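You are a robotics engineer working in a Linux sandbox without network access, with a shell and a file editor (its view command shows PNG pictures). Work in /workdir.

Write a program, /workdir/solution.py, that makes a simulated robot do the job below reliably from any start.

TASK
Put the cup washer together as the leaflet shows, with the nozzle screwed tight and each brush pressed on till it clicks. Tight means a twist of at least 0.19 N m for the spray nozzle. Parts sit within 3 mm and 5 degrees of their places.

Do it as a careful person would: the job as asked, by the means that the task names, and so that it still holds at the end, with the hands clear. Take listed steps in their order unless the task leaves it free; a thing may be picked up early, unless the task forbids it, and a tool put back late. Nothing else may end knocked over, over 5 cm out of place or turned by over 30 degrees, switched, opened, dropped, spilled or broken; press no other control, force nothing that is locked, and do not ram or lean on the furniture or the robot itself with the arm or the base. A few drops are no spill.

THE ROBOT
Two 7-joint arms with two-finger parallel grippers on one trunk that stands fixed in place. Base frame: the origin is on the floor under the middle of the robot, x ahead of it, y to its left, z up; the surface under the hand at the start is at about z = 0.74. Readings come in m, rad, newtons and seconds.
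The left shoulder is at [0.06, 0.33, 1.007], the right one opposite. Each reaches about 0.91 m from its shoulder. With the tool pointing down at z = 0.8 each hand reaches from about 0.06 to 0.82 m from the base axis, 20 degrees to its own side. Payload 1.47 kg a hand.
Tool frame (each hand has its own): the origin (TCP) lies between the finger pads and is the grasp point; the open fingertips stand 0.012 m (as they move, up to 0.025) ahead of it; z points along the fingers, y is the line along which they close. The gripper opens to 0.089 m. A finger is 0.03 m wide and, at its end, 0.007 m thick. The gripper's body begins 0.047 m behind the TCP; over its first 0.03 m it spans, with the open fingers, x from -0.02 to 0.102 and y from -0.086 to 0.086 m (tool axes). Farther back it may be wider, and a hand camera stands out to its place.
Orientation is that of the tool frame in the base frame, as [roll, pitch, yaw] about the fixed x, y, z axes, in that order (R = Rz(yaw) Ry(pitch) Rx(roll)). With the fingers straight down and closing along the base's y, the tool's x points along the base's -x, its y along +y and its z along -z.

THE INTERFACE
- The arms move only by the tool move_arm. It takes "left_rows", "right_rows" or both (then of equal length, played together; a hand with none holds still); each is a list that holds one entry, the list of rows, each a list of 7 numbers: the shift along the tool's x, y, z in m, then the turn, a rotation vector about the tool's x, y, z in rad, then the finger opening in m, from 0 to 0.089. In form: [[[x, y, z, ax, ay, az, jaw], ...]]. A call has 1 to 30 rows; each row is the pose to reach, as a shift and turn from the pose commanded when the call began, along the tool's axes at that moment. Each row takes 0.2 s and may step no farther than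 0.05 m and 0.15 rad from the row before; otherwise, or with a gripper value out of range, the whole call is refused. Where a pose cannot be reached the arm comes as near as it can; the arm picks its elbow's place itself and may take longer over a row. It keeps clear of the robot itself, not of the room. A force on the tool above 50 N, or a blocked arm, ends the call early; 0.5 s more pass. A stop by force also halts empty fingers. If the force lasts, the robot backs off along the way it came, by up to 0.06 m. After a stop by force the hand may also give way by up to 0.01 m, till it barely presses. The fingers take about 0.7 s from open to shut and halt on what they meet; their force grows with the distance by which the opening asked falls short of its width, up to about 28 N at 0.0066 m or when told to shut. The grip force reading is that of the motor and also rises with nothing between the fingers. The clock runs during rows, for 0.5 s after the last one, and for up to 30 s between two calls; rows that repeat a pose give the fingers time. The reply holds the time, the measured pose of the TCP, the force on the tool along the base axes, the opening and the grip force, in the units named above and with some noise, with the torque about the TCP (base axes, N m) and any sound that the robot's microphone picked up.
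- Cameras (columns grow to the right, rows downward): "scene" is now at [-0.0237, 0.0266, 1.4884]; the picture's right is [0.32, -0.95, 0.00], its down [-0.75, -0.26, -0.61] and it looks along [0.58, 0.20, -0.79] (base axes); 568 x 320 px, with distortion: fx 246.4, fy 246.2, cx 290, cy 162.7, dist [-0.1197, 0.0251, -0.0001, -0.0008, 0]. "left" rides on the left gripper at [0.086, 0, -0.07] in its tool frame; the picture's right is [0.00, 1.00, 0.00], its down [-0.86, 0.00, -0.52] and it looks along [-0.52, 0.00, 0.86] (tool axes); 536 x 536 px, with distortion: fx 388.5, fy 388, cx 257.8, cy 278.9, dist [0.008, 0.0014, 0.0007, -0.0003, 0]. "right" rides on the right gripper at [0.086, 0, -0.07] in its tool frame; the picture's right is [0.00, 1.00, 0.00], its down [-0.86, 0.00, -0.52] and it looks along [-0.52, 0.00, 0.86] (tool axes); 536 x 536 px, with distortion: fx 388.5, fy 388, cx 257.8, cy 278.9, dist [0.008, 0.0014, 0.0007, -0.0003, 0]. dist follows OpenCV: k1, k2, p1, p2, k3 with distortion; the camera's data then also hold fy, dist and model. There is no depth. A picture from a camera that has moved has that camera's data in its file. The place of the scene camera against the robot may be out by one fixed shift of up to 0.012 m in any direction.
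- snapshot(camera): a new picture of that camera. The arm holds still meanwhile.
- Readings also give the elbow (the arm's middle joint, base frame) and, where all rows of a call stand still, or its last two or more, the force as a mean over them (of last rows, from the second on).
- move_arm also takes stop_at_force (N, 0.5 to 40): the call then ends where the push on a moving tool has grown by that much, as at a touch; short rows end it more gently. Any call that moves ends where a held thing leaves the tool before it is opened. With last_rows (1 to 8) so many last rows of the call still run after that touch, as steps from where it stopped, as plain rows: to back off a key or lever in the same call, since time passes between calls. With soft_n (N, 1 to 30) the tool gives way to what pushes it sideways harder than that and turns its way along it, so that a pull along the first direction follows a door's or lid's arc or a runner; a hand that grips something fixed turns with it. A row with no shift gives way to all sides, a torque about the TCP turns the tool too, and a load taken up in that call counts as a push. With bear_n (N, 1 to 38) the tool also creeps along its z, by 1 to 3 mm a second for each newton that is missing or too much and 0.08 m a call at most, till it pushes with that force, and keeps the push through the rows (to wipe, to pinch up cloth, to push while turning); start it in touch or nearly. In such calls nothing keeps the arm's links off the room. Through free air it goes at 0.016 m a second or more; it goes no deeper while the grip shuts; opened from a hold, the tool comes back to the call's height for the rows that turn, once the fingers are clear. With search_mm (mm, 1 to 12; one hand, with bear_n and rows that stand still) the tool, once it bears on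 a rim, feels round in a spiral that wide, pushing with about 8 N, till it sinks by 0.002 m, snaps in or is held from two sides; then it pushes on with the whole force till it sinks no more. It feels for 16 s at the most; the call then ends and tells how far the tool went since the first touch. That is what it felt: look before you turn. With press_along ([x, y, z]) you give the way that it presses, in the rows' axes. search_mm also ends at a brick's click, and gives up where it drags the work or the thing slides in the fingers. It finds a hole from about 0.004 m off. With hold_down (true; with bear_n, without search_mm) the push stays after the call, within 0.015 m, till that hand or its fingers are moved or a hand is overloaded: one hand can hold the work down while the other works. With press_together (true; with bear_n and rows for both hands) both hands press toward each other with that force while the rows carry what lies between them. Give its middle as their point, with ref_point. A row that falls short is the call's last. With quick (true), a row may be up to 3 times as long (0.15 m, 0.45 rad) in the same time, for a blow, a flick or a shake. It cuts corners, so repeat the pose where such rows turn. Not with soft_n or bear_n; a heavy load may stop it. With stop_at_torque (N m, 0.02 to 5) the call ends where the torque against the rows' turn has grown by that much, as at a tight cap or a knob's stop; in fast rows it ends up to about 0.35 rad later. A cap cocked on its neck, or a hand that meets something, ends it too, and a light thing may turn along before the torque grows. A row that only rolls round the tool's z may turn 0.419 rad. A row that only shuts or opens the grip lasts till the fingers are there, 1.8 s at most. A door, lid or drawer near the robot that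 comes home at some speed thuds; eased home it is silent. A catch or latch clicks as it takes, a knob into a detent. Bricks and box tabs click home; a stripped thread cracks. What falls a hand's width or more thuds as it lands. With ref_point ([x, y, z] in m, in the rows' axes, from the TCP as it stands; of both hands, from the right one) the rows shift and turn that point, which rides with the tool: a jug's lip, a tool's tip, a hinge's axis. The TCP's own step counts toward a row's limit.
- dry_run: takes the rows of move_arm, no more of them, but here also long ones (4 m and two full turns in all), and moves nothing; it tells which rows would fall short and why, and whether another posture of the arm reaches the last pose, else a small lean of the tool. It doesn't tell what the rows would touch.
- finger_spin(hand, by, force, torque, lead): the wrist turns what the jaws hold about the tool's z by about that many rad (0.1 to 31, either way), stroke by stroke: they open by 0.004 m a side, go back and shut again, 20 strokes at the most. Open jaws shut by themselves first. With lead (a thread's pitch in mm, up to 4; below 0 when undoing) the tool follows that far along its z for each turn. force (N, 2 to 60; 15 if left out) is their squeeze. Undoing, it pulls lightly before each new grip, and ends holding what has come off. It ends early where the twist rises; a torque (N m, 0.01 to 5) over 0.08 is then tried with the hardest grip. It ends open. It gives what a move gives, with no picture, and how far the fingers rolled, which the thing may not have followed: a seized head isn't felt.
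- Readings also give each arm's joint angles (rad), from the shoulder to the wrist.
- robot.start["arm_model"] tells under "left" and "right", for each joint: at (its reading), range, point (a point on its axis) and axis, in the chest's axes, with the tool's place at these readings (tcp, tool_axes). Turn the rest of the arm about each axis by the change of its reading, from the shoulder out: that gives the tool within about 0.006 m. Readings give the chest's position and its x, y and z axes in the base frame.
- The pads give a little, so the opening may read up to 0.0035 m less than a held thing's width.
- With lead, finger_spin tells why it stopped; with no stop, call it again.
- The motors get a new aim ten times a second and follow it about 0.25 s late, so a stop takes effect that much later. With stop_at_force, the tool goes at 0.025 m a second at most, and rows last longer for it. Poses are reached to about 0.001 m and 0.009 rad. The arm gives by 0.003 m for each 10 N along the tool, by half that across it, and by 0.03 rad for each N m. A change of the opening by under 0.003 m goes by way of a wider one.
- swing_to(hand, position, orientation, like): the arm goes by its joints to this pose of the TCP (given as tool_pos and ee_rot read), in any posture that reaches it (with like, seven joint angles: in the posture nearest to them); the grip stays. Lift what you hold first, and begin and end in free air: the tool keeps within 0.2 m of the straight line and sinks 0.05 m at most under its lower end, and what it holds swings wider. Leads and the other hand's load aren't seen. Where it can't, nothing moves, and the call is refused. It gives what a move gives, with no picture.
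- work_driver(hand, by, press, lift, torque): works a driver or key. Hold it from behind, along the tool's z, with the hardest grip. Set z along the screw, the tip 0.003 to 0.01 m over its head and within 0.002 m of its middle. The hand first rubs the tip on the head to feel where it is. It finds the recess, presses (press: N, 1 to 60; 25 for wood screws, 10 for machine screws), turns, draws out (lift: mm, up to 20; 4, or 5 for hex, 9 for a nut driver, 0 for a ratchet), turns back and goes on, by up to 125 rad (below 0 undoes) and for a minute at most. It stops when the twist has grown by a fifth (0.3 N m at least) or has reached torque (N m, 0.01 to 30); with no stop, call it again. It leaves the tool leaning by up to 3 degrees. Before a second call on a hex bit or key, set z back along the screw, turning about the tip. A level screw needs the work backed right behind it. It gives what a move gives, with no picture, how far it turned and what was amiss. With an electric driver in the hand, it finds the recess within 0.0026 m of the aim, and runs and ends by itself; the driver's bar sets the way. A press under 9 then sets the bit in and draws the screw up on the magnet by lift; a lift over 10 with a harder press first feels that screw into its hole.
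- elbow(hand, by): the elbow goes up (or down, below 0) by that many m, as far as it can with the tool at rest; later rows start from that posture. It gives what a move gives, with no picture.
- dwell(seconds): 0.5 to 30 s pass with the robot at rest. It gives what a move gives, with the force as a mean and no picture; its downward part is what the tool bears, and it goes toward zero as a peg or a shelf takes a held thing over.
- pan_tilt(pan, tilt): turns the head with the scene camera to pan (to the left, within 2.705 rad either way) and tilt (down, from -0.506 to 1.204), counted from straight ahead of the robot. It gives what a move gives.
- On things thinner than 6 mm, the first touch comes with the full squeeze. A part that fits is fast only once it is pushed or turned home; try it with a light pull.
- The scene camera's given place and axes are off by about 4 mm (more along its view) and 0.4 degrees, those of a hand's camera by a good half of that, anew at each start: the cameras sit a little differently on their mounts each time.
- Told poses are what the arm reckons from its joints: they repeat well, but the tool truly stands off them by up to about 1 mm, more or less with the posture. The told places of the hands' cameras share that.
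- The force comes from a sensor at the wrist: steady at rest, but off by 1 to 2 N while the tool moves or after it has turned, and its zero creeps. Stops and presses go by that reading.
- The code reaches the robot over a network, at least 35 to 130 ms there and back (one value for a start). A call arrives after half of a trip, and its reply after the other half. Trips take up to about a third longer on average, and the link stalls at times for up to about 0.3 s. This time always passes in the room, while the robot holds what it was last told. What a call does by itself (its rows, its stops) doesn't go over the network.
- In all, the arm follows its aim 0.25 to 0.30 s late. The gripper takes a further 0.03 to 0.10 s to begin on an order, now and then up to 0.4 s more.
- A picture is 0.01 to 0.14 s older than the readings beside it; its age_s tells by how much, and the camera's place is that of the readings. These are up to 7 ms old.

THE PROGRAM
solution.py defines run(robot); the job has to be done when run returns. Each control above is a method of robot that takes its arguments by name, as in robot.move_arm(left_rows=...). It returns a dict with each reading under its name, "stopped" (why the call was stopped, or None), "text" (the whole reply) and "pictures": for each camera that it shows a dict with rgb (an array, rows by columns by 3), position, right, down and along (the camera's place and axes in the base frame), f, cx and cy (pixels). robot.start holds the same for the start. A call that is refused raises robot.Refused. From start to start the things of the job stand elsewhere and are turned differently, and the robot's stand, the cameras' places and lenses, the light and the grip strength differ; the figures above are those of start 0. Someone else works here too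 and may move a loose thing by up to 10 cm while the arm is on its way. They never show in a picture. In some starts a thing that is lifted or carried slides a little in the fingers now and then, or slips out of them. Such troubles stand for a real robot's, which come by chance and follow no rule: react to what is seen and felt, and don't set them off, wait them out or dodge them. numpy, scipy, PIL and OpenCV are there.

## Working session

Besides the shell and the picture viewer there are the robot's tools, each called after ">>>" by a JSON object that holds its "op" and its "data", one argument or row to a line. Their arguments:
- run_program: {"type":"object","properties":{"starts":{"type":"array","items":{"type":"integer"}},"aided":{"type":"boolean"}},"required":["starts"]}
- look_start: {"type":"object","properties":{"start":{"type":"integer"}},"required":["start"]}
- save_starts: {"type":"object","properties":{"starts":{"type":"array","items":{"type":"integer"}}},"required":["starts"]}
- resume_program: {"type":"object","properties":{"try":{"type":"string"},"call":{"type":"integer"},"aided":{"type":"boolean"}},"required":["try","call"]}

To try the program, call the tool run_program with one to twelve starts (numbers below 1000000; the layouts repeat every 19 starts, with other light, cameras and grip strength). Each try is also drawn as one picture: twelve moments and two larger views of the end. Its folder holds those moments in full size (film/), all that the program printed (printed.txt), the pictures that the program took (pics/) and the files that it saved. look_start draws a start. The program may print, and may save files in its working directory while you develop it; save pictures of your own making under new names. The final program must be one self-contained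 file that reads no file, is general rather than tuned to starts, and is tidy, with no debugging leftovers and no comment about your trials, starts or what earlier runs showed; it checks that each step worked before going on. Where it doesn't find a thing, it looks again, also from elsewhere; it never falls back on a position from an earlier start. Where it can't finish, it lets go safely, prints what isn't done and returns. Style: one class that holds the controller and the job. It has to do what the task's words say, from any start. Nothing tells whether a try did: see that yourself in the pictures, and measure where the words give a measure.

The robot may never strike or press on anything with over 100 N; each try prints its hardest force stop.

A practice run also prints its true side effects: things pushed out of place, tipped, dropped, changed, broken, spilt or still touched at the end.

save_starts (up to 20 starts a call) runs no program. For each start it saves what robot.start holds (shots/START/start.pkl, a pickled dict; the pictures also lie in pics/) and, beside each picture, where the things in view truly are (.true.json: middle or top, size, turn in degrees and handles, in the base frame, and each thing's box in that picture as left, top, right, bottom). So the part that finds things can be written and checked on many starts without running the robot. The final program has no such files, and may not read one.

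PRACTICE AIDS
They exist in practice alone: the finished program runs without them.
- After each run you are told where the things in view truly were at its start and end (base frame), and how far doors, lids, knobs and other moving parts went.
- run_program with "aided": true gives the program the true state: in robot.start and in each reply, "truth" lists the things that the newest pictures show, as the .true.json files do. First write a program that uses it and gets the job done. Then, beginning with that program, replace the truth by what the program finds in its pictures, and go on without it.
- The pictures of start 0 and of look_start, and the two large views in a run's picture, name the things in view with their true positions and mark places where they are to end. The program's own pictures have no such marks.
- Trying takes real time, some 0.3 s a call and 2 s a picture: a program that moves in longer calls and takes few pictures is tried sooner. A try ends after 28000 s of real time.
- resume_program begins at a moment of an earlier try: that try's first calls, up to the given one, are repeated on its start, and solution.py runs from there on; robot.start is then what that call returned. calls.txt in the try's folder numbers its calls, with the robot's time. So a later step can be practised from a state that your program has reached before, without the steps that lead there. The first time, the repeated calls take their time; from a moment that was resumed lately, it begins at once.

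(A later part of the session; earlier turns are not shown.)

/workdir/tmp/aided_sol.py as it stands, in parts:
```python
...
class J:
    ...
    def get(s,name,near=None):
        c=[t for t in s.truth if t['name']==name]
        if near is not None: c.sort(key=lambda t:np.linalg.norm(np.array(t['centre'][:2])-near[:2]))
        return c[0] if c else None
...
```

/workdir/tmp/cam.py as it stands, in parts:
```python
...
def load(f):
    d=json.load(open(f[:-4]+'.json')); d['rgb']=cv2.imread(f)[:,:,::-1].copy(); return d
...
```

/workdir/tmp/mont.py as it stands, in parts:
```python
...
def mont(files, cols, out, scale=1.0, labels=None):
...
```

```bash
cd /workdir; cat tmp/vt.py tmp/kin.py tmp/t5.py tmp/t7.py tmp/t8.py tmp/t9.py tmp/mont.py tmp/last.py; ls runs/010_start10; cat runs/010_start10/log.txt
```

```text
import sys,glob,json,pickle; sys.path.insert(0,'/workdir/tmp')
from mont import *
import os
exec(open('/workdir/src/head.py').read()+'\nclass W:\n'+open('/workdir/src/vision.py').read()+(open('/workdir/src/find.py').read() if os.path.exists('/workdir/src/find.py') else ''))
np.set_printoptions(precision=2,suppress=True,linewidth=170)
RUNS=sorted(glob.glob('/workdir/runs/009*')+glob.glob('/workdir/runs/010*'))
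def neww():
    w=W.__new__(W); w.mount=np.zeros(6); w.cast=0.; return w
def lv(w,fn):
    d=json.load(open(fn[:-4]+'.json')); d['rgb']=cv2.imread(fn)[:,:,::-1]
    v=w.view_of(d,pose(d['tool'],Rotation.from_euler('xyz',d['rot']).as_matrix()),d['width']); v.d=d; v.fn=fn; return v
def vs(w,r,tag): return [lv(w,f) for f in sorted(glob.glob(f'{r}/d*_{tag}.png'))]
def tr(v,name,near=None):
    c=[t for t in v.d['truth'] if name in t['name']]
    if near is not None: c.sort(key=lambda t:np.linalg.norm(np.array(t['centre'][:2])-near[:2]))
    return c[0] if c else None
def draw(w,v,shape,frame,covers=(),half=None,k=2,look=False):
    pts,n,found,st=w.edges(v,shape,frame,covers,3); px=w.project(v,placed(frame,pts))
    im=np.uint8(255*(v.rgb[:,:,::-1]/255)**0.7) if not look else cv2.cvtColor(np.uint8(np.clip(w.look(v,shape.look),0,1)*200),cv2.COLOR_GRAY2BGR)
    o=np.zeros(2) if half is None else np.round(w.project(v,frame.p+[0,0,0.008]))-half
    sz=536 if half is None else 2*half
    im=cv2.warpAffine(np.ascontiguousarray(im),np.array([[k,0,-o[0]*k],[0,k,-o[1]*k]],float),(int(sz*k),int(sz*k)),flags=cv2.INTER_CUBIC)
    for p,f,s in zip(px,found,st):
        cv2.circle(im,tuple(np.int32((p-o)*k*16)),10,(0,255,0),-1,cv2.LINE_AA,4)
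        if s>0.3: cv2.circle(im,tuple(np.int32((f-o)*k*16)),10,(255,0,255),-1,cv2.LINE_AA,4)
    return im
def calib(w,r):
    w.balance(vs(w,r,'survey')[0])
    V=vs(w,r,'base'); post=np.array(V[0].d['post']); S=vs(w,r,'survey')[1:2]
    f=w.fit(S,PLATE,pose([*post,TABLE],yaw=-np.pi/2),[.005,.005,0,0,0,.03])
    f=w.fit(V+vs(w,r,'survey')[1:]+vs(w,r,'strainer_done'),PLATE,f,[.01,.01,0,0,0,.03],reaches=(14,10,7,4,3,3),calibrate=True); w.plate=f
    return f,post,V

def calibs():
    if os.path.exists('/workdir/tmp/cal.pkl'): C=pickle.load(open('/workdir/tmp/cal.pkl','rb'))
    else:
        C={}
        for r in RUNS:
            w=neww(); calib(w,r); C[r]=w.__dict__
        pickle.dump(C,open('/workdir/tmp/cal.pkl','wb'))
    for r in RUNS:
        w=neww(); w.__dict__.update(C[r]); yield r,w
import numpy as np, pickle
from scipy.spatial.transform import Rotation as Rot
class Arm:
    def __init__(s,start,h):
        m=start['arm_model'][h]; s.at=np.array(m['at']); s.rng=np.array(m['range']); s.pt=np.array(m['point'])+start['chest position']
        s.ax=np.array(m['axis']); s.ax/=np.linalg.norm(s.ax,axis=1)[:,None]; s.tcp=np.array(m['tcp'])+start['chest position']; s.R=np.array(m['tool_axes']).T
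    def fk(s,q):
        R=np.eye(3); t=np.zeros(3); P=[];A=[]
        for i in range(7):
            P.append(R@s.pt[i]+t); A.append(R@s.ax[i])
            Q=Rot.from_rotvec(s.ax[i]*(q[i]-s.at[i])).as_matrix()
            t=t+R@(s.pt[i]-Q@s.pt[i]); R=R@Q
        return R@s.tcp+t,R@s.R,np.array(P),np.array(A)
    def ik(s,p,R,q):
        q=q.copy()
        for it in range(80):
            x,Q,P,A=s.fk(q); e=np.r_[p-x,0.3*Rot.from_matrix(R@Q.T).as_rotvec()]
            if np.linalg.norm(e)<2e-4: break
            J=np.r_[np.cross(A,x-P).T,0.3*A.T]
            dq=J.T@np.linalg.solve(J@J.T+1e-4*np.eye(6),e); dq*=min(1,0.3/np.abs(dq).max())
            q=q+dq; q[:6]=np.clip(q[:6],s.rng[:6,0],s.rng[:6,1])
        return q,np.linalg.norm(e)
from vt import *
name=sys.argv[1]; shape,h={'strainer':(STRAINER,0.008),'star':(STAR,0.008),'nozzle':(NOZZLE,0.011)}[name]
ims=[]; rng=np.random.default_rng(0)
for r,w in calibs():
    o=[]
    for tag in ('hover','near','grip','lift','over'):
        V=vs(w,r,f'{name}_{tag}')
        if not V or (tag in('grip','lift','over') and V[-1].d['width']<0.01): continue
        v=V[-1]; t=tr(v,name)
        if not t: continue
        P=np.array(t['centre'])-[0,0,h]; f0=pose(P+[*rng.normal(0,0.001,2),0],yaw=np.radians(t['yaw']))
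        free=[.004,.004,.002,.03,.03,.1*(name=='star')] if name!='nozzle' else [.004,.004,.001,0,0,0]
        f=w.fit([v],shape,f0,free)
        o.append('%s %s t%.1f q%.2f'%(tag[0],np.round((f.p-P)*1000,1),np.degrees(np.arccos(f.R[2,2])),f.quality))
        if r[-2:] in('t0','13','t2') and tag in('hover','near','lift','over'): ims.append(draw(w,v,shape,f,half=110 if name!='nozzle' else 55,k=2 if name!='nozzle' else 4,look=len(sys.argv)>2))
    print(r[-7:],' | '.join(o))
mont(ims,4,'/workdir/tmp/a.png',1)
from vt import *
ims=[]; rng=np.random.default_rng(0)
for r,w in calibs():
    o=[]
    S=vs(w,r,'survey'); B={}
    for v in S:
        for t in v.d['truth']:
            if t['name'].endswith(' brush'): B[tuple(t['centre'])]=t
    B=sorted(B.values(),key=lambda t:-t['centre'][0]); P=np.array([t['centre'][:2] for t in B]); d=P[0]-P[2]
    f0=pose([*P.mean(0),TABLE],yaw=np.arctan2(d[1],d[0]))
    V=[S[2]]+vs(w,r,'tall_hover')[-1:]+vs(w,r,'short_hover')
    for i,v in enumerate(V):
        k=max(i-1,0)
        cov=[np.r_[t['centre'][:2],0]+lathe((0.027,0.756),(0.027,t['foot_top_z'][1])) for t in B[k:]]
        f=w.fit([v],REST,pose(f0.p+[*rng.normal(0,.002,2),0],f0.R),[.005,.005,0,0,0,.03],cov)
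        e=placed(f,[0.088*(1-k),0,0])[:2]-P[k]
        o.append('%s q%.2f'%(np.round(e*1000,1),f.quality))
        if r[-2:] in('t0','t5','t2'): ims.append(draw(w,v,REST,f,cov,k=1))
    print(r[-7:],'plate',np.round((w.plate.p[:2]-S[0].d['post'])*1000,1),'len %.1f'%(np.linalg.norm(d)*500),' | '.join(o))
mont(ims,4,'/workdir/tmp/a.png',0.8)
from vt import *
import time
for r,w in calibs():
    w.mount=w.mount*0
    S=vs(w,r,'survey'); o=[]; t0=time.time(); post=np.array(S[0].d['post'])
    f=w.seek(S[:1],PLATE,np.array([0.56,0.28,0]),0.36); e=min(np.linalg.norm(placed(f,[x,0,0])[:2]-post) for x in (0,0.1764))
    o.append('plate %.0f s%.2f y%d'%(e*1000,f.score,np.degrees(yaw_of(f))))
    for shape,n in ((STRAINER,'strainer'),(STAR,'star'),(NOZZLE,'nozzle')):
        T=[tr(v,n) for v in S if tr(v,n)]; q=[]
        for v in S:
            f=w.seek([v],shape,v.place,0.33); q.append('%3.0f/%.2f'%(np.linalg.norm(f.p[:2]-T[0]['centre'][:2])*1000 if T else -1,f.score))
        o.append(n[:4]+' '+' '.join(q))
    T=[tr(v,'rest') for v in S if tr(v,'rest')][0]
    f=w.seek(S,REST,S[2].place,0.33); o.append('rest %.0f/%.2f y%.0f'%(np.linalg.norm(f.p[:2]-T['centre'][:2])*1000,f.score,(np.degrees(yaw_of(f))-T['yaw'])%180-90))
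    print(r[-7:],' | '.join(o),'%.1fs'%(time.time()-t0))
    if 0:
        ims=[np.uint8(255*np.clip(w.top_view(S,k,post+[-0.03,-0.2],0.45,0.01,0.002)[1],0,1))[::-1,::-1,None].repeat(3,2) for k in('table','pale','wood','red','brass','blue','dots')]
        globals().setdefault('all_',[]).extend(ims+[ims[0]*0])

from vt import *
name=sys.argv[1]; shape,h={'strainer':(STRAINER,0.008),'star':(STAR,0.008),'nozzle':(NOZZLE,0.011)}[name]
rng=np.random.default_rng(0)
for r,w in calibs():
    o=[]
    for tag in ('hover','near','grip','lift','over','down','done'):
        V=vs(w,r,f'{name}_{tag}')
        if not V or (tag in('grip','lift','over','down') and V[-1].d['width']<0.01): continue
        v=V[-1]; t=tr(v,name)
        if not t: continue
        P=np.array(t['centre'])-[0,0,h]
        f0=w.seek([v],shape,P+[.03,.02,0],0.13,P[2]-TABLE) if tag in('hover','near','done') else pose(P+[*rng.normal(0,0.001,2),0],yaw=np.radians(t['yaw']))
        free=[.004,.004,.002,.03,.03,.1*(name=='star')] if name!='nozzle' else [.004,.004,0,0,0,0]
        f=w.measure(v,shape,f0,free)
        o.append('%s %s s%.1f q%.1f'%(tag[0],np.round((f.p-P)[:2]*1000,1),getattr(f0,'score',0),f.quality))
    print(r[-7:],'|'.join(o))
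import cv2, numpy as np, sys
def mont(files, cols, out, scale=1.0, labels=None):
    ims=[cv2.imread(f) if isinstance(f,str) else f for f in files]
    ims=[cv2.resize(i,None,fx=scale,fy=scale,interpolation=cv2.INTER_AREA if scale<1 else cv2.INTER_CUBIC) for i in ims]
    h=max(i.shape[0] for i in ims); w=max(i.shape[1] for i in ims)
    rows=(len(ims)+cols-1)//cols
    M=np.zeros((rows*h,cols*w,3),np.uint8)
    for k,i in enumerate(ims):
        i=i.copy()
        if labels: cv2.putText(i,str(labels[k]),(3,14),0,0.5,(0,255,255),1)
        M[k//cols*h:k//cols*h+i.shape[0],k%cols*w:k%cols*w+i.shape[1]]=i
    cv2.imwrite(out,M)
import sys,glob; sys.path.insert(0,'/workdir/tmp')
from mont import *
d=sorted(glob.glob('/workdir/runs/*'))[-1]
f=[x for x in sorted(glob.glob(d+'/pics/*.png')) if '/000_' not in x]
a=sys.argv[1:]
if len(a)>2: f=f[int(a[2]):]
mont([cv2.imread(x)[::-1,::-1] if 'scene' not in x else cv2.imread(x) for x in f],int(a[0]) if a else 4,'/workdir/tmp/a.png',float(a[1]) if len(a)>1 else 0.7,[x.split('/')[-1] for x in f])
calls.txt
d001_survey.json
d001_survey.png
d002_survey.json
d002_survey.png
d003_survey.json
d003_survey.png
d004_base.json
d004_base.png
d005_base.json
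d005_base.png
d006_base.json
d006_base.png
d007_base.json
d007_base.png
d008_strainer_hover.json
d008_strainer_hover.png
d009_strainer_near.json
d009_strainer_near.png
d010_strainer_grip.json
d010_strainer_grip.png
d011_strainer_lift.json
d011_strainer_lift.png
d012_strainer_over.json
d012_strainer_over.png
d013_strainer_down.json
d013_strainer_down.png
d014_strainer_done.json
d014_strainer_done.png
d015_star_hover.json
d015_star_hover.png
d016_star_near.json
d016_star_near.png
d017_star_grip.json
d017_star_grip.png
d018_star_lift.json
d018_star_lift.png
d019_star_over.json
d019_star_over.png
d020_star_down.json
d020_star_down.png
d021_star_done.json
d021_star_done.png
d022_nozzle_hover.json
d022_nozzle_hover.png
d023_nozzle_near.json
d023_nozzle_near.png
d024_nozzle_grip.json
d024_nozzle_grip.png
d025_nozzle_lift.json
d025_nozzle_lift.png
d026_nozzle_over.json
d026_nozzle_over.png
d027_nozzle_down.json
d027_nozzle_down.png
d028_nozzle_done.json
d028_nozzle_done.png
d029_tall_hover.json
d029_tall_hover.png
d030_tall_near.json
d030_tall_near.png
d031_tall_grip.json
d031_tall_grip.png
d032_tall_lift.json
d032_tall_lift.png
d033_tall_over.json
d033_tall_over.png
d034_tall_down.json
d034_tall_down.png
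d035_tall_done.json
d035_tall_done.png
d036_short_hover.json
d036_short_hover.png
d037_short_near.json
d037_short_near.png
d038_short_grip.json
d038_short_grip.png
d039_short_lift.json
d039_short_lift.png
d040_short_over.json
d040_short_over.png
d041_short_down.json
d041_short_down.png
d042_short_done.json
d042_short_done.png
d043_short_hover.json
d043_short_hover.png
d044_short_near.json
d044_short_near.png
d045_short_grip.json
d045_short_grip.png
d046_short_lift.json
d046_short_lift.png
d047_short_over.json
d047_short_over.png
d048_short_down.json
d048_short_down.png
d049_short_done.json
d049_short_done.png
d050_end.json
d050_end.png
film
film.png
log.txt
pics
printed.txt
solution.py
post [0.6245 0.303 ] [('round strainer', [0.474, 0.403, 0.748]), ('rinser star', [0.443, 0.203, 0.748]), ('spray nozzle', [0.689, 0.011, 0.751]), ('short brush', [0.41, 0.011, 0.818]), ('tall brush', [0.586, 0.011, 0.836]), ('short brush', [0.498, 0.011, 0.818]), ('cup washer leaflet', [0.875, 0.221, 0.873]), ('brush rest', [0.498, 0.011, 0.755])]
   ! 20.1 ['the left forearm leant on something, up to 17 N', 'stopped in row 18 (left hand): the arm was blocked (forearm on something outside); the commanded pose is now the measured one']
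   ! 22.1 ['the left forearm leant on something, up to 51 N', 'hardest press of base, trunk or arm so far: 49 N', 'stopped in row 3 (left hand): the arm was blocked (forearm on something outside); the commanded pose is now the measured one']
   ! 25.5 ['hardest press of base, trunk or arm so far: 49 N']
   ! 29.1 ['hardest press of base, trunk or arm so far: 49 N']
   ! 32.3 ['hardest press of base, trunk or arm so far: 49 N']
round strainer
  plan [-90.   0.] 0.042
   ! 33.5 ['hardest press of base, trunk or arm so far: 49 N']
   ! 38.2 ['hardest press of base, trunk or arm so far: 49 N']
   ! 41.2 ['hardest press of base, trunk or arm so far: 49 N']
   ! 42.7 ['hardest press of base, trunk or arm so far: 49 N']
   ! 44.1 ['hardest press of base, trunk or arm so far: 49 N']
   ! 46.4 ['hardest press of base, trunk or arm so far: 49 N']
   ! 47.4 ['hardest press of base, trunk or arm so far: 49 N']
   grip 47.4 tcp [0.4741 0.4033 0.7693] w 0.0242 g 27.7 rel [0.0003 0.0001 0.0213] ([0.474, 0.403, 0.748], -56.0, 0)
   ! 49.2 ['hardest press of base, trunk or arm so far: 49 N']
   lift 49.2 tcp [0.4742 0.4035 0.8444] w 0.0242 g 28.1 rel [0.0005 0.0002 0.0214] ([0.474, 0.403, 0.823], -56.0, 0)
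   ! 51.4 ['hardest press of base, trunk or arm so far: 49 N']
   over 51.4 tcp [0.6244 0.3028 0.842 ] w 0.0242 g 28.2 rel [0.0008 0.0004 0.021 ] ([0.624, 0.302, 0.821], -56.0, 0)
   ! 52.6 ['hardest press of base, trunk or arm so far: 49 N']
   ! 58.5 ['hardest press of base, trunk or arm so far: 49 N']
   down 58.5 tcp [0.6255 0.304  0.7891] w 0.0242 g 27.9 rel [0.001  0.0005 0.0211] ([0.625, 0.303, 0.768], -56.0, 0)
   ! 59.7 ['hardest press of base, trunk or arm so far: 49 N']
   ! 61.2 ['hardest press of base, trunk or arm so far: 49 N']
   done 61.2 tcp [0.6253 0.3042 0.8797] w 0.0406 g 0.0 rel [0.0012 0.0004 0.1117] ([0.625, 0.303, 0.768], -56.0, 0)
rinser star
  plan [-88.   0.] 0.068
   ! 62.6 ['hardest press of base, trunk or arm so far: 49 N']
   ! 64.7 ['hardest press of base, trunk or arm so far: 49 N']
   ! 66.2 ['hardest press of base, trunk or arm so far: 49 N']
   ! 67.6 ['hardest press of base, trunk or arm so far: 49 N']
   ! 69.8 ['hardest press of base, trunk or arm so far: 49 N']
   ! 70.8 ['hardest press of base, trunk or arm so far: 49 N']
   grip 70.8 tcp [0.4429 0.2038 0.775 ] w 0.025 g 27.8 rel [0.0007 0.0008 0.027 ] ([0.442, 0.203, 0.748], -36.0, 0)
   ! 72.7 ['hardest press of base, trunk or arm so far: 49 N']
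   lift 72.7 tcp [0.4426 0.2035 0.8503] w 0.025 g 27.9 rel [0.0004 0.0005 0.0273] ([0.442, 0.203, 0.823], -36.0, 0)
   ! 74.8 ['hardest press of base, trunk or arm so far: 49 N']
   over 74.8 tcp [0.6246 0.3037 0.8473] w 0.025 g 28.2 rel [ 0.0016 -0.0001  0.0263] ([0.625, 0.302, 0.821], -30.0, 0)
   ! 76.1 ['hardest press of base, trunk or arm so far: 49 N']
   ! 80.4 ['hardest press of base, trunk or arm so far: 49 N']
   down 80.4 tcp [0.6244 0.3042 0.8109] w 0.025 g 28.1 rel [0.001  0.0006 0.0269] ([0.624, 0.303, 0.784], -30.0, 0)
   ! 81.6 ['hardest press of base, trunk or arm so far: 49 N']
   ! 83.1 ['hardest press of base, trunk or arm so far: 49 N']
   done 83.1 tcp [0.6237 0.3044 0.9008] w 0.0402 g 0.1 rel [1.000e-03 1.000e-04 1.168e-01] ([0.624, 0.303, 0.784], -30.0, 0)
spray nozzle
  plan [-107.   10.] 0.019
   ! 84.3 ['hardest press of base, trunk or arm so far: 49 N']
   ! 85.8 ['the left forearm leant on something, up to 31 N', 'hardest press of base, trunk or arm so far: 49 N', 'stopped in row 1 (left hand): the arm was blocked (forearm on something outside); the commanded pose is now the measured one']
   ! 88.4 ['the left forearm leant on something, up to 6 N', 'hardest press of base, trunk or arm so far: 49 N']
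   ! 89.8 ['hardest press of base, trunk or arm so far: 49 N']
   ! 92.0 ['hardest press of base, trunk or arm so far: 49 N']
   ! 93.3 ['hardest press of base, trunk or arm so far: 49 N']
   grip 93.3 tcp [0.6904 0.0165 0.7667] w 0.0246 g 28.3 rel [0.0054 0.0011 0.0157] ([0.69, 0.011, 0.751], 33.0, 0)
   ! 95.1 ['hardest press of base, trunk or arm so far: 49 N']
   lift 95.1 tcp [0.6899 0.016  0.8417] w 0.0246 g 27.5 rel [0.005  0.0006 0.0157] ([0.69, 0.011, 0.826], 33.0, 0)
   ! 96.8 ['left hand out of reach, approached as far as the arm can: row 3 (row 3: the arm is stretched; short by 0.03 m and 0.0 rad)', 'hardest press of base, trunk or arm so far: 49 N']
   ! 100.2 ['hardest press of base, trunk or arm so far: 49 N']
   ! 101.9 ['hardest press of base, trunk or arm so far: 49 N']
   over 101.9 tcp [0.6211 0.3025 0.8391] w 0.0246 g 28.3 rel [0.0041 0.0004 0.0161] ([0.628, 0.302, 0.824], 115.0, 10)
   ! 103.1 ['hardest press of base, trunk or arm so far: 49 N']
   ! 104.4 ['hardest press of base, trunk or arm so far: 49 N']
   down 104.4 tcp [0.6181 0.304  0.83  ] w 0.0246 g 28.0 rel [0.0042 0.0009 0.016 ] ([0.625, 0.303, 0.815], 115.0, 10)
   ! 106.0 ['hardest press of base, trunk or arm so far: 49 N']
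   ! 107.1 ['hardest press of base, trunk or arm so far: 49 N']
   ! 110.6 ['hardest press of base, trunk or arm so far: 49 N']
   ! 111.6 ['hardest press of base, trunk or arm so far: 49 N']
   ! 119.4 ['the left forearm leant on something, up to 76 N', 'hardest press of base, trunk or arm so far: 70 N', 'stopped: the arm was blocked (forearm on something outside); the commanded pose is now the measured one', 'fingers rolled: 2.758', 'strokes: 2']
   spin 119.4 tcp [0.625  0.3018 0.826 ] w 0.0242 g 28.3 rel [-0.0007  0.0001  0.018 ] ([0.625, 0.303, 0.808], -54.0, 0)
        119.4 tcp [0.625  0.3018 0.826 ] w 0.0242 g 28.3 rel [-0.0002  0.0014  0.042 ] ([0.624, 0.303, 0.784], -30.0, 0)
   ! 120.5 ['the left forearm leant on something, up to 27 N', 'hardest press of base, trunk or arm so far: 70 N']
   ! 122.0 ['the left forearm leant on something, up to 19 N', 'hardest press of base, trunk or arm so far: 70 N']
   done 122.0 tcp [0.6253 0.3024 0.9157] w 0.0398 g 0.1 rel [0.0022 0.0003 0.1077] ([0.625, 0.303, 0.808], -54.0, 0)
tall brush
  plan [-21.   0.] 0.042
   ! 123.2 ['hardest press of base, trunk or arm so far: 70 N']
   ! 126.0 ['hardest press of base, trunk or arm so far: 70 N']
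   ! 128.4 ['hardest press of base, trunk or arm so far: 70 N']
   ! 130.4 ['hardest press of base, trunk or arm so far: 70 N']
   grip 130.4 tcp [0.5864 0.0116 0.8939] w 0.0488 g 28.4 rel [-0.0002  0.0007  0.0579] ([0.586, 0.011, 0.836], 90.0, 0)
   ! 132.6 ['hardest press of base, trunk or arm so far: 70 N']
   lift 132.6 tcp [0.5868 0.0116 0.9239] w 0.0488 g 27.6 rel [-0.0005  0.0008  0.0579] ([0.586, 0.011, 0.866], 90.0, 0)
   ! 133.6 ['hardest press of base, trunk or arm so far: 70 N']
   ! 135.2 ['hardest press of base, trunk or arm so far: 70 N']
   ! 136.3 ['hardest press of base, trunk or arm so far: 70 N']
   over 136.3 tcp [0.6247 0.1588 0.9217] w 0.0488 g 27.7 rel [-0.0004  0.001   0.0577] ([0.624, 0.158, 0.864], 90.0, 0)
   ! 140.3 ['hardest press of base, trunk or arm so far: 70 N']
   down 140.3 tcp [0.625  0.1581 0.8952] w 0.0488 g 27.6 rel [0.0004 0.001  0.0582] ([0.625, 0.157, 0.837], 90.0, 0)
   ! 142.2 ['heard: snap', 'hardest press of base, trunk or arm so far: 70 N']
   press 142.2 tcp [0.6253 0.158  0.8937] w 0.0488 g 27.9 rel [0.0001 0.0009 0.0577] ([0.625, 0.157, 0.836], 90.0, 0)
   ! 143.8 ['hardest press of base, trunk or arm so far: 70 N']
   ! 145.3 ['hardest press of base, trunk or arm so far: 70 N']
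   resync [-0.0009  0.0009 -0.0079]
   done 145.3 tcp [0.6236 0.1589 0.9861] w 0.0698 g 0.1 rel [0.0017 0.001  0.1501] ([0.625, 0.157, 0.836], 90.0, 0)
short brush
  plan [-16.   0.] 0.046
   ! 147.3 ['hardest press of base, trunk or arm so far: 70 N']
   ! 148.4 ['hardest press of base, trunk or arm so far: 70 N']
   ! 151.0 ['hardest press of base, trunk or arm so far: 70 N']
   ! 153.0 ['hardest press of base, trunk or arm so far: 70 N']
   grip 153.0 tcp [0.4982 0.0108 0.8582] w 0.0484 g 27.6 rel [0.0001 0.001  0.0392] ([0.498, 0.01, 0.819], 90.0, 0)
   ! 155.2 ['hardest press of base, trunk or arm so far: 70 N']
   lift 155.2 tcp [0.4987 0.0112 0.8885] w 0.0484 g 27.4 rel [-0.0003  0.0015  0.0395] ([0.498, 0.01, 0.849], 90.0, 0)
   ! 156.8 ['hardest press of base, trunk or arm so far: 70 N']
   ! 160.7 ['hardest press of base, trunk or arm so far: 70 N']
   ! 162.3 ['hardest press of base, trunk or arm so far: 70 N']
   over 162.3 tcp [0.6248 0.2153 0.8863] w 0.0484 g 27.5 rel [-0.0015  0.0002  0.0393] ([0.625, 0.214, 0.847], -164.0, 0)
   ! 166.6 ['hardest press of base, trunk or arm so far: 70 N']
   resync [0.0008 0.0001 0.0022]
   down 166.6 tcp [0.6253 0.2156 0.8592] w 0.0484 g 28.0 rel [-0.0017 -0.0004  0.0392] ([0.625, 0.214, 0.82], -164.0, 0)
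   ! 168.4 ['heard: snap', 'hardest press of base, trunk or arm so far: 70 N']
   press 168.4 tcp [0.6252 0.2162 0.8583] w 0.0484 g 28.1 rel [-0.0013 -0.0003  0.0393] ([0.625, 0.215, 0.819], -164.0, 0)
   ! 170.5 ['hardest press of base, trunk or arm so far: 70 N']
   ! 171.9 ['hardest press of base, trunk or arm so far: 70 N']
   resync [-0.0007 -0.0012 -0.0073]
   done 171.9 tcp [0.6238 0.2143 0.9517] w 0.0694 g 0.0 rel [0.0003 0.0014 0.1327] ([0.625, 0.215, 0.819], -164.0, 0)
short brush
  plan [-22.   0.] 0.167
   ! 172.9 ['hardest press of base, trunk or arm so far: 70 N']
   ! 177.0 ['hardest press of base, trunk or arm so far: 70 N']
   ! 178.1 ['hardest press of base, trunk or arm so far: 70 N']
   ! 180.7 ['hardest press of base, trunk or arm so far: 70 N']
   ! 182.6 ['hardest press of base, trunk or arm so far: 70 N']
   grip 182.6 tcp [0.4101 0.012  0.8588] w 0.0488 g 27.7 rel [0.0003 0.001  0.0408] ([0.41, 0.011, 0.818], 90.0, 0)
   ! 184.8 ['hardest press of base, trunk or arm so far: 70 N']
   lift 184.8 tcp [0.4104 0.0114 0.8892] w 0.0488 g 27.6 rel [-0.0002  0.0005  0.0402] ([0.41, 0.011, 0.849], 90.0, 0)
   ! 186.4 ['hardest press of base, trunk or arm so far: 70 N']
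   ! 189.3 ['hardest press of base, trunk or arm so far: 70 N']
   ! 191.0 ['hardest press of base, trunk or arm so far: 70 N']
   over 191.0 tcp [0.6243 0.1011 0.8859] w 0.0488 g 27.7 rel [0.001  0.0002 0.0399] ([0.624, 0.1, 0.846], 22.0, 0)
   ! 195.0 ['hardest press of base, trunk or arm so far: 70 N']
   down 195.0 tcp [0.6252 0.1008 0.8599] w 0.0488 g 27.9 rel [0.0017 0.0002 0.0399] ([0.625, 0.099, 0.82], 22.0, 0)
   ! 196.8 ['heard: snap', 'hardest press of base, trunk or arm so far: 70 N']
   press 196.8 tcp [0.6256 0.1005 0.8589] w 0.0488 g 28.0 rel [0.0015 0.0006 0.0399] ([0.625, 0.099, 0.819], 22.0, 0)
   ! 198.5 ['hardest press of base, trunk or arm so far: 70 N']
   ! 199.9 ['hardest press of base, trunk or arm so far: 70 N']
   resync [-0.0006  0.     -0.0079]
   done 199.9 tcp [0.6239 0.1005 0.9511] w 0.0694 g 0.1 rel [ 0.0012 -0.001   0.1321] ([0.625, 0.099, 0.819], 22.0, 0)
   ! 203.5 ['hardest press of base, trunk or arm so far: 70 N']
END True elbow 1.081 0.3741 J7 2.456 
```

View /workdir/start0/pics/000_scene.png

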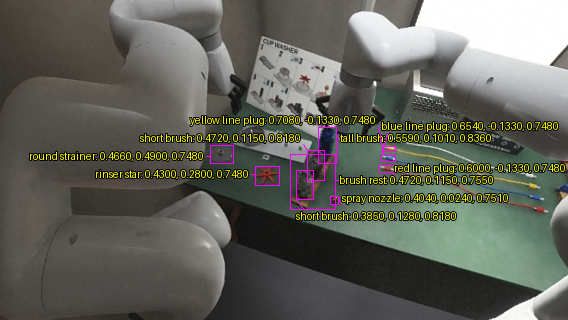

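```bash
cd /workdir; python -c "
import sys,glob; sys.path.insert(0,'tmp')
from mont import *
r='runs/010_start10/'
f=[glob.glob(r+'d%03d_*.png'%k)[0] for k in (1,2,3,5,22,23,26,28,29,30,33,43)]
mont([cv2.imread(x)[::-1,::-1] for x in f],4,'tmp/a.png',0.75,[x.split('/')[-1] for x in f])
"; python - <<'E'
import pickle
s=pickle.load(open('/workdir/shots/0/start.pkl','rb'))
print(s.keys()); print(s['arm_model']['left'])
E
python - <<'E'
import glob,json,numpy as np
for k in range(19):
    T={}
    for f in glob.glob(f'/workdir/shots/{k}/**/*.true.json',recursive=True):
        d=json.load(open(f)); d=d if isinstance(d,list) else d.get('things',d)
        for t in d:
            T[t['name'],tuple(t['centre'])]=t
    P=json.load(open('/workdir/tmp/posts.json'))[k]
    print(k,P[2:],[(t['name'].split()[-1][:5],t['centre'][:2])+((t['yaw'],) if 'rest' in t['name'] else ()) for t in T.values() if 'plug' not in t['name'] and 'leaf' not in t['name'] and not t['name'].endswith(' brush')])
E
```

```text
dict_keys(['stopped', 'text', 'time_s', 'left_tool_pos', 'left_ee_rot', 'left_force', 'left_torque', 'left_gripper_width', 'left_grip_force', 'left_joint angles', 'left_elbow', 'right_tool_pos', 'right_ee_rot', 'right_force', 'right_torque', 'right_gripper_width', 'right_grip_force', 'right_joint angles', 'right_elbow', 'chest position', 'chest axes', 'head pan, tilt', 'pictures', 'arm_model'])
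{'at': [-0.96255, -0.75643, 0.56077, 2.15321, 0.37333, 1.65649, 2.6433], 'range': [[-3.05433, 3.05433], [-2.02458, 2.05949], [-3.05433, 3.05433], [-0.05236, 3.15905], [-3.05433, 3.05433], [-1.65806, 3.10669], [-3.05433, 3.05433]], 'point': [[0.06, 0.33, 0.0], [0.06, 0.33, 0.0], [-0.0549, 0.165, 0.2131], [-0.0135, 0.1756, 0.2436], [0.2941, 0.3114, 0.3447], [0.2941, 0.3114, 0.3447], [0.3607, 0.3481, 0.2477]], 'axis': [[0.0, 0.0, -1.0], [-0.8206, 0.5714, 0.0], [0.3922, 0.5632, -0.7273], [-0.4739, 0.8014, 0.365], [-0.8742, -0.4781, -0.0854], [-0.48, 0.8773, 0.0018], [0.001, -0.0015, 1.0]], 'slides': [False, False, False, False, False, False, False], 'tcp': [0.3605, 0.3483, 0.0979], 'tool_axes': [[-1.0, -0.0024, 0.001], [-0.0024, 1.0, 0.0015], [-0.001, 0.0015, -1.0]]}Traceback (most recent call last):
  File "<stdin>", line 8, in <module>
KeyError: 0
```

View /workdir/tmp/a.png

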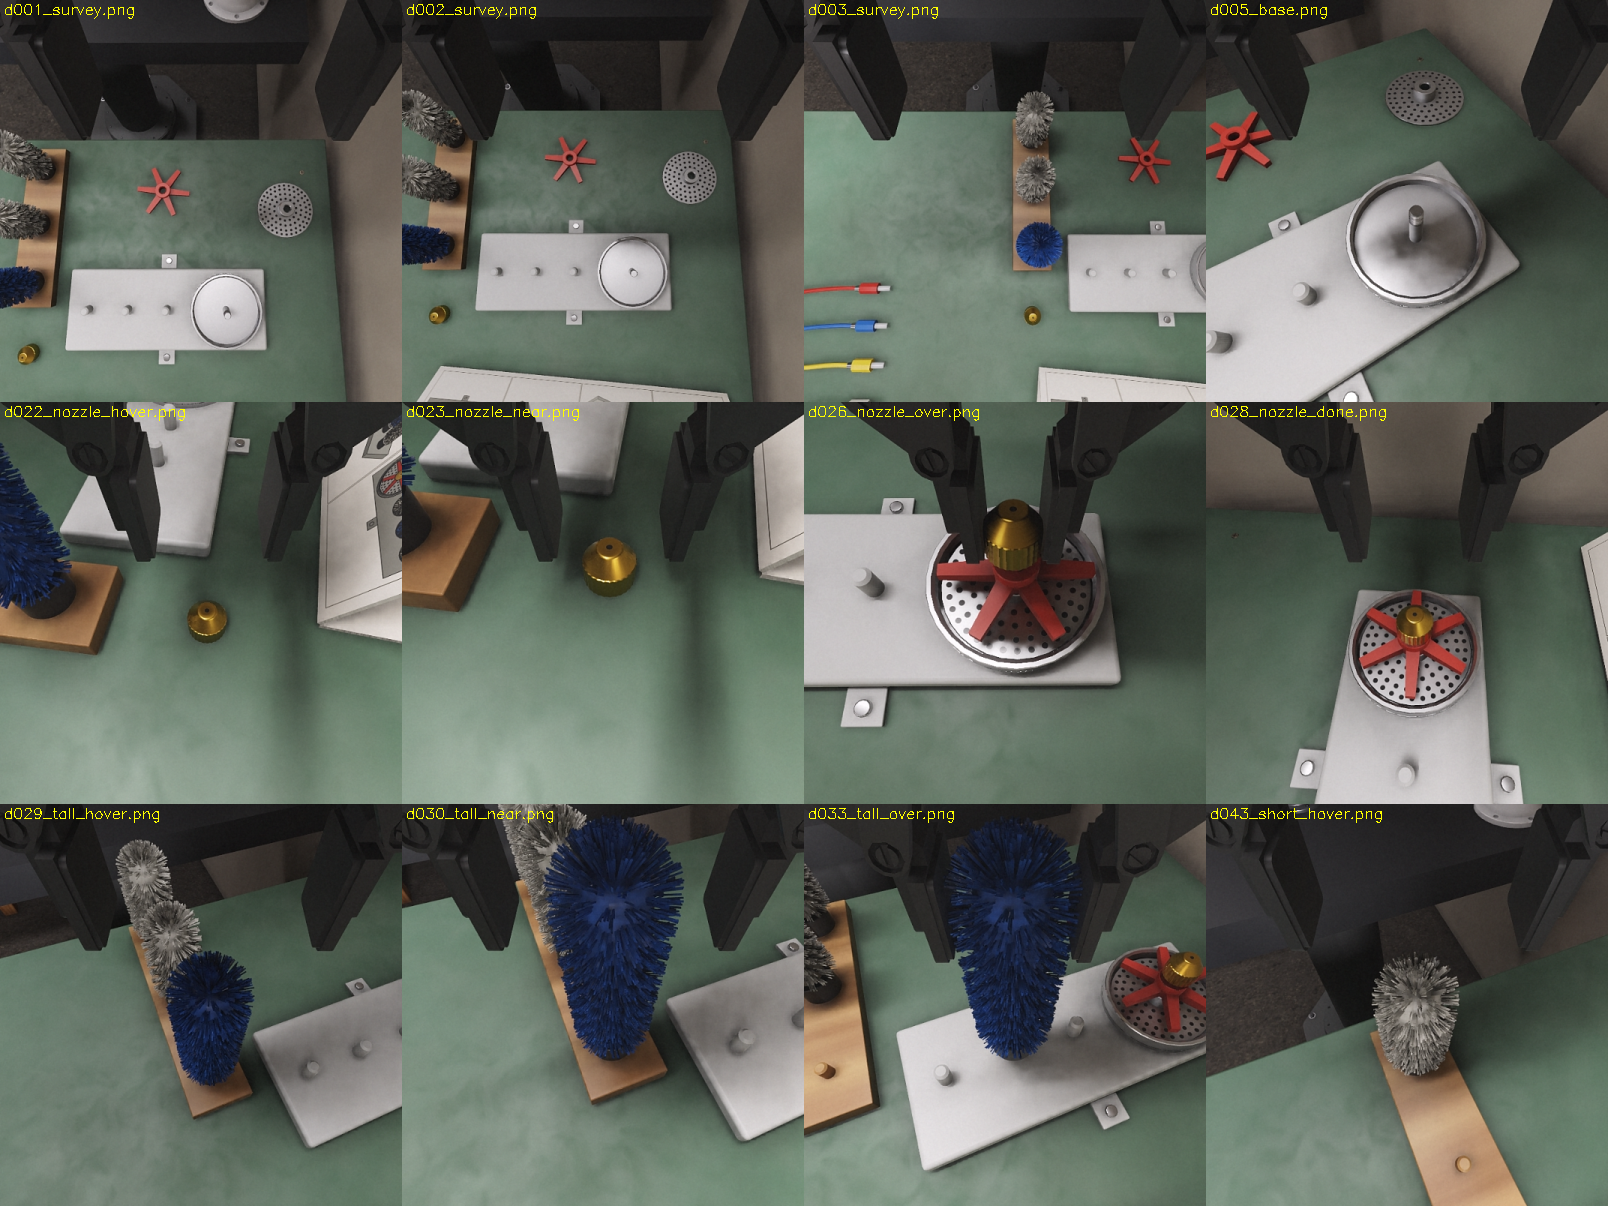

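```bash
cd /workdir; python - <<'E'
import glob,json,numpy as np
PP=json.load(open('/workdir/tmp/posts.json'))
print(type(PP), list(PP.items())[:3] if isinstance(PP,dict) else PP[:3])
for k in range(19):
    T={}
    for f in glob.glob(f'/workdir/shots/{k}/**/*.true.json',recursive=True):
        d=json.load(open(f)); d=d if isinstance(d,list) else d.get('things',d)
        for t in d:
            T[t['name'],tuple(t['centre'])]=t
    print(k,PP[str(k)],[(t['name'].split()[-1][:5],t['centre'][:2])+((t['yaw'],) if 'rest' in t['name'] else ()) for t in T.values() if 'plug' not in t['name'] and not t['name'].endswith(' brush')])
E
python - <<'E'
import pickle,numpy as np
for k in range(19):
    s=pickle.load(open(f'/workdir/shots/{k}/start.pkl','rb'))
    print(k,s['left_tool_pos'],s['left_ee_rot'],s['left_joint angles'],'|',s['right_tool_pos'],s['right_ee_rot'][2],s['right_joint angles'][6])
E
```

```text
<class 'dict'> [('0', [0.5745, 0.403]), ('1', [0.5245000000000001, 0.30300000000000005]), ('2', [0.5745, 0.403])]
0 [0.5745, 0.403] [('strai', [0.466, 0.49]), ('star', [0.43, 0.28]), ('nozzl', [0.404, 0.024]), ('rest', [0.472, 0.115], -99.0)]
1 [0.5245000000000001, 0.30300000000000005] [('strai', [0.32, 0.387]), ('star', [0.362, 0.165]), ('nozzl', [0.435, 0.387]), ('rest', [0.507, -0.034], -123.0), ('leafl', [0.801, 0.247])]
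2 [0.5745, 0.403] [('strai', [0.401, 0.47]), ('star', [0.385, 0.245]), ('nozzl', [0.526, -0.019]), ('rest', [0.522, 0.105], -102.0)]
3 [0.6745, 0.35300000000000004] [('strai', [0.535, 0.443]), ('star', [0.516, 0.294]), ('nozzl', [0.439, 0.46]), ('rest', [0.665, -0.007], -111.0)]
4 [0.6745, 0.303] [('strai', [0.519, 0.304]), ('star', [0.494, 0.147]), ('nozzl', [0.578, 0.116]), ('rest', [0.563, -0.046], -79.0)]
5 [0.5745, 0.30300000000000005] [('strai', [0.348, 0.4]), ('star', [0.401, 0.263]), ('nozzl', [0.65, -0.12]), ('rest', [0.559, 0.009], -86.0), ('leafl', [0.814, 0.191])]
6 [0.6245, 0.403] [('strai', [0.423, 0.481]), ('star', [0.519, 0.255]), ('nozzl', [0.419, 0.253]), ('rest', [0.516, 0.081], -85.0)]
7 [0.6245, 0.35300000000000004] [('strai', [0.459, 0.38]), ('star', [0.501, 0.201]), ('nozzl', [0.408, 0.23]), ('rest', [0.614, 0.02], -70.0)]
8 [0.6245, 0.403] [('strai', [0.455, 0.487]), ('star', [0.457, 0.296]), ('nozzl', [0.579, -0.057]), ('rest', [0.569, 0.106], -102.0)]
9 [0.5745, 0.35300000000000004] [('strai', [0.423, 0.431]), ('star', [0.433, 0.288]), ('nozzl', [0.351, 0.112]), ('rest', [0.508, -0.009], -115.0)]
10 [0.6245, 0.30300000000000005] [('strai', [0.474, 0.403]), ('star', [0.443, 0.203]), ('nozzl', [0.689, 0.011]), ('rest', [0.498, 0.011], -90.0)]
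11 [0.6745, 0.353] [('strai', [0.515, 0.404]), ('star', [0.485, 0.267]), ('nozzl', [0.657, 0.065]), ('rest', [0.655, -0.024], -85.0)]
12 [0.5745, 0.35300000000000004] [('strai', [0.387, 0.377]), ('star', [0.455, 0.213]), ('nozzl', [0.367, 0.173]), ('rest', [0.511, 0.055], -104.0), ('leafl', [0.79, 0.282])]
13 [0.6245, 0.403] [('strai', [0.456, 0.526]), ('star', [0.467, 0.299]), ('nozzl', [0.543, 0.203]), ('rest', [0.497, 0.061], -101.0)]
14 [0.6745, 0.353] [('strai', [0.481, 0.41]), ('star', [0.45, 0.209]), ('nozzl', [0.571, 0.19])]
15 [0.6245, 0.30300000000000005] [('strai', [0.462, 0.385]), ('star', [0.5, 0.209]), ('nozzl', [0.398, 0.156])]
16 [0.6745, 0.453] [('strai', [0.531, 0.532]), ('star', [0.506, 0.331]), ('nozzl', [0.451, 0.492])]
17 [0.6245, 0.35300000000000004] [('strai', [0.45, 0.415]), ('star', [0.492, 0.281]), ('nozzl', [0.401, 0.166]), ('rest', [0.526, 0.033], -97.0), ('leafl', [0.834, 0.267])]
18 [0.5245000000000001, 0.35300000000000004] [('strai', [0.379, 0.456]), ('star', [0.344, 0.285]), ('nozzl', [0.334, 0.164]), ('rest', [0.454, 0.009], -116.0)]
0 [0.3605, 0.3483, 1.1049] [3.14, -0.002, -3.14] [-0.962, -0.756, 0.56, 2.154, 0.374, 1.656, 2.644] | [0.4601, 0.0475, 1.0276] 3.142 -2.37
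1 [0.2925, 0.3592, 1.0814] [3.138, 0.002, 3.133] [-0.906, -0.972, 0.424, 2.361, 0.347, 1.698, 2.524] | [0.4601, 0.0438, 1.0244] -3.141 -2.372
2 [0.423, 0.5112, 1.0713] [3.141, 0.003, -3.14] [-1.396, -0.374, 0.773, 1.995, 0.262, 1.422, 2.445] | [0.3911, 0.0263, 1.0895] -3.14 -2.318
3 [0.3932, 0.4301, 1.1042] [-3.14, 0.002, 3.135] [-0.639, -0.452, 0.258, 2.065, 0.115, 1.515, 2.724] | [0.4609, 0.0349, 1.0309] -3.14 -2.386
4 [0.4045, 0.3426, 1.0762] [3.141, 0.0, -3.141] [-0.878, -0.593, 0.616, 2.149, 0.328, 1.501, 2.768] | [0.3808, -0.0914, 1.0582] 3.141 -2.47
5 [0.419, 0.2663, 1.0298] [-3.14, 0.002, -3.14] [0.398, -0.396, -0.188, 2.241, -0.075, 1.288, -2.896] | [0.3824, -0.0841, 1.0819] 3.142 -2.464
6 [0.3519, 0.4903, 1.1119] [3.142, 0.0, 3.141] [-0.702, -0.482, 0.145, 2.075, 0.066, 1.545, 2.567] | [0.5104, 0.0184, 1.0104] 3.14 -2.416
7 [0.4461, 0.4506, 1.0042] [-3.141, -0.002, -3.14] [-0.709, -0.257, 0.368, 2.182, 0.098, 1.203, 2.756] | [0.4616, 0.0262, 1.082] -3.141 -2.403
8 [0.4339, 0.3946, 1.0601] [-3.142, 0.0, -3.142] [-1.166, -0.52, 0.777, 2.098, 0.36, 1.44, 2.632] | [0.3898, -0.0406, 1.0604] 3.141 -2.429
9 [0.3863, 0.368, 1.0735] [-3.142, 0.0, 3.136] [-1.1, -0.721, 0.674, 2.187, 0.424, 1.559, 2.569] | [0.4627, -0.0044, 1.0553] 3.141 -2.443
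10 [0.4962, 0.4061, 1.0112] [3.14, 0.0, -3.14] [-0.801, -0.14, 0.593, 2.039, 0.082, 1.22, 2.904] | [0.4609, -0.0487, 1.0287] 3.14 -2.525
11 [0.465, 0.4407, 1.0343] [-3.142, 0.0, -3.142] [-1.318, -0.351, 0.911, 2.049, 0.283, 1.323, 2.63] | [0.4621, -0.0201, 1.1098] 3.141 -2.466
12 [0.3894, 0.3437, 1.0907] [3.141, 0.0, 3.141] [-0.911, -0.651, 0.599, 2.138, 0.349, 1.566, 2.724] | [0.4616, 0.0341, 1.0061] -3.139 -2.384
13 [0.4479, 0.4583, 1.042] [-3.14, 0.0, -3.14] [-0.766, -0.26, 0.394, 2.073, 0.103, 1.311, 2.733] | [0.3881, 0.0517, 1.0499] -3.14 -2.276
14 [0.3745, 0.3812, 1.066] [-3.142, 0.002, -3.14] [-0.791, -0.628, 0.456, 2.251, 0.264, 1.471, 2.704] | [0.4255, -0.4943, 1.101] 3.142 2.51
15 [0.3775, 0.3773, 1.0826] [3.141, -0.002, -3.141] [-1.093, -0.723, 0.632, 2.178, 0.401, 1.583, 2.557] | [0.4233, -0.4989, 1.0327] 3.142 2.473
16 [0.4084, 0.4486, 1.0472] [3.142, 0.002, -3.14] [-0.981, -0.45, 0.531, 2.178, 0.227, 1.363, 2.601] | [0.4485, -0.4286, 1.0722] 3.141 2.679
17 [0.479, 0.4538, 1.021] [3.141, -0.002, -3.142] [-1.6, -0.391, 1.14, 2.019, 0.365, 1.312, 2.553] | [0.4625, 0.0047, 1.0667] -3.141 -2.424
18 [0.3605, 0.3478, 1.1036] [3.141, 0.0, -3.142] [-0.881, -0.726, 0.522, 2.162, 0.339, 1.634, 2.688] | [0.4624, -0.0057, 1.0719] -3.14 -2.442
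```

```bash
cd /workdir; for r in runs/010*; do if grep -q LOST $r/log.txt; then echo == $r; grep -v "hardest" $r/log.txt | grep -B7 -A4 LOST | cut -c1-260; fi; done; grep -h -A1 "strokes" runs/010_start0/log.txt | cut -c1-330; ls runs/011_start6 runs/012_start5; cat runs/011_start6/printed.txt | cut -c1-220 | head -40
```

```text
== runs/010_start12
post [0.5745 0.353 ] [('round strainer', [0.387, 0.377, 0.748]), ('rinser star', [0.455, 0.213, 0.748]), ('spray nozzle', [0.367, 0.173, 0.751]), ('short brush', [0.426, 0.076, 0.818]), ('tall brush', [0.597, 0.034, 0.836]), ('short brush', [0.511, 0.055, 0.81
round strainer
  plan [-92.   0.] 0.114
   grip 47.4 tcp [0.3872 0.3769 0.7691] w 0.0249 g 27.6 rel [-0.0001  0.0002  0.0211] ([0.387, 0.377, 0.748], 65.0, 0)
   ! 49.5 ['stopped in row 5 (left hand): the held thing left the tool; the commanded pose is now the measured one']
   lift 49.5 tcp [0.3873 0.3771 0.8447] w 0.0 g 19.8 rel [ 0.0001 -0.0008  0.0967] ([0.388, 0.377, 0.748], 60.0, 0)
   over 51.5 tcp [0.5749 0.353  0.8428] w 0.0 g 20.2 rel [-0.0232  0.1868  0.0951] ([0.388, 0.377, 0.748], 60.0, 0)
  LOST
END False elbow 1.261 0.38 J7 2.363 [('round strainer', [0.388, 0.377, 0.748], 60.0, 0), ('rinser star', [0.455, 0.213, 0.748], -25.0, 0), ('spray nozzle', [0.367, 0.173, 0.751], -92.0, 0), ('short brush', [0.426, 0.076, 0.818], 76.0, 0), ('tall brush', [0.597
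== runs/010_start13
spray nozzle
  plan [85.  0.] 0.081
   grip 97.0 tcp [0.5456 0.2023 0.7861] w 0.0 g 21.8 rel [-0.0001  0.001   0.0351] ([0.547, 0.202, 0.751], -101.0, 0)
   ! 98.3 ['stopped in row 3 (left hand): the held thing left the tool; the commanded pose is now the measured one']
   lift 98.3 tcp [0.5433 0.2021 0.7985] w 0.0 g 22.1 rel [0.0009 0.0005 0.0475] ([0.544, 0.203, 0.751], -101.0, 0)
   resync [-0.0014  0.0009 -0.0017]
   over 101.6 tcp [0.6255 0.4042 0.8403] w 0.0 g 22.5 rel [-0.2015 -0.0802  0.0898] ([0.544, 0.203, 0.751], -101.0, 0)
  LOST
END False elbow 1.2261 0.366 J7 2.239 [('round strainer', [0.625, 0.403, 0.768], 49.0, 0), ('rinser star', [0.625, 0.404, 0.784], -31.0, 0), ('spray nozzle', [0.544, 0.203, 0.751], -101.0, 0), ('short brush', [0.41, 0.078, 0.818], 79.0, 0), ('tall brush', [0.5
== runs/010_start6
   done 63.9 tcp [0.625  0.4028 0.88  ] w 0.04 g 0.0 rel [ 0.     -0.0004  0.112 ] ([0.625, 0.403, 0.768], 71.0, 0)
rinser star
  plan [-89.   0.] 0.046
   grip 73.5 tcp [0.519  0.2551 0.7752] w 0.0248 g 28.0 rel [ 0.0001 -0.      0.0272] ([0.519, 0.255, 0.748], -5.0, 0)
   lift 75.4 tcp [0.5189 0.2555 0.8501] w 0.0 g 21.5 rel [ 0.0005 -0.0012  0.1021] ([0.52, 0.255, 0.748], -18.0, 0)
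   ! 76.4 ['stopped in row 1 (left hand): the held thing left the tool; the commanded pose is now the measured one']
   over 76.4 tcp [0.5196 0.2568 0.8497] w 0.0 g 21.6 rel [ 0.0019 -0.0004  0.1017] ([0.52, 0.255, 0.748], -18.0, 0)
  LOST
END False elbow 1.2139 0.382 J7 2.218 [('round strainer', [0.625, 0.403, 0.768], 71.0, 0), ('rinser star', [0.52, 0.255, 0.748], -18.0, 0), ('spray nozzle', [0.419, 0.253, 0.751], 69.0, 0), ('short brush', [0.429, 0.074, 0.818], 95.0, 0), ('tall brush', [0.604
== runs/010_start8
  plan [93.  0.] 0.036
   grip 98.1 tcp [ 0.5789 -0.0567  0.7664] w 0.0249 g 19.9 rel [-0.0003  0.0001  0.0154] ([0.579, -0.057, 0.751], 40.0, 0)
   lift 99.9 tcp [ 0.5789 -0.0565  0.842 ] w 0.0249 g 19.5 rel [-0.0005  0.0001  0.016 ] ([0.579, -0.057, 0.826], 40.0, 0)
   ! 102.1 ['heard: thud', 'stopped in row 3 (left hand): the held thing left the tool; the commanded pose is now the measured one']
   ! 103.0 ['stopped in row 1 (left hand): the held thing left the tool; the commanded pose is now the measured one']
   resync [ 0.0015 -0.0012  0.001 ]
   over 107.1 tcp [0.626  0.4018 0.841 ] w 0.0 g 16.3 rel [-0.4587 -0.0707  0.0892] ([0.581, -0.06, 0.751], 76.0, 0)
  LOST
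END False elbow 1.161 0.3931 J7 2.267 [('round strainer', [0.625, 0.403, 0.768], 25.0, 0), ('rinser star', [0.625, 0.403, 0.784], -90.0, 0), ('spray nozzle', [0.581, -0.06, 0.751], 76.0, 0), ('short brush', [0.483, 0.125, 0.818], 78.0, 0), ('tall brush', [0.65
   ! 143.0 ['fingers rolled: 10.001', 'strokes: 4']
   spin 143.0 tcp [0.5751 0.4034 0.822 ] w 0.0372 g 0.0 rel [ 0.0003 -0.0001  0.015 ] ([0.575, 0.403, 0.807], -122.0, 0)
--
   ! 181.3 ['fingers rolled: 10.001', 'strokes: 4']
   spin 181.3 tcp [0.5756 0.4033 0.821 ] w 0.0364 g 0.0 rel [ 0.0007 -0.0002  0.017 ] ([0.575, 0.403, 0.804], 24.0, 0)
--
   ! 216.8 ['fingers rolled: 5.393', 'strokes: 4', 'stopped: the twist at the wrist rose to the torque asked for']
   spin 216.8 tcp [0.5755 0.4029 0.82  ] w 0.0372 g 0.2 rel [-0.0005  0.0003  0.017 ] ([0.575, 0.403, 0.803], 77.0, 0)
runs/011_start6:
calls.txt
film
film.png
log.txt
pics
printed.txt
solution.py

runs/012_start5:
calls.txt
film
film.png
log.txt
pics
printed.txt
solution.py
```

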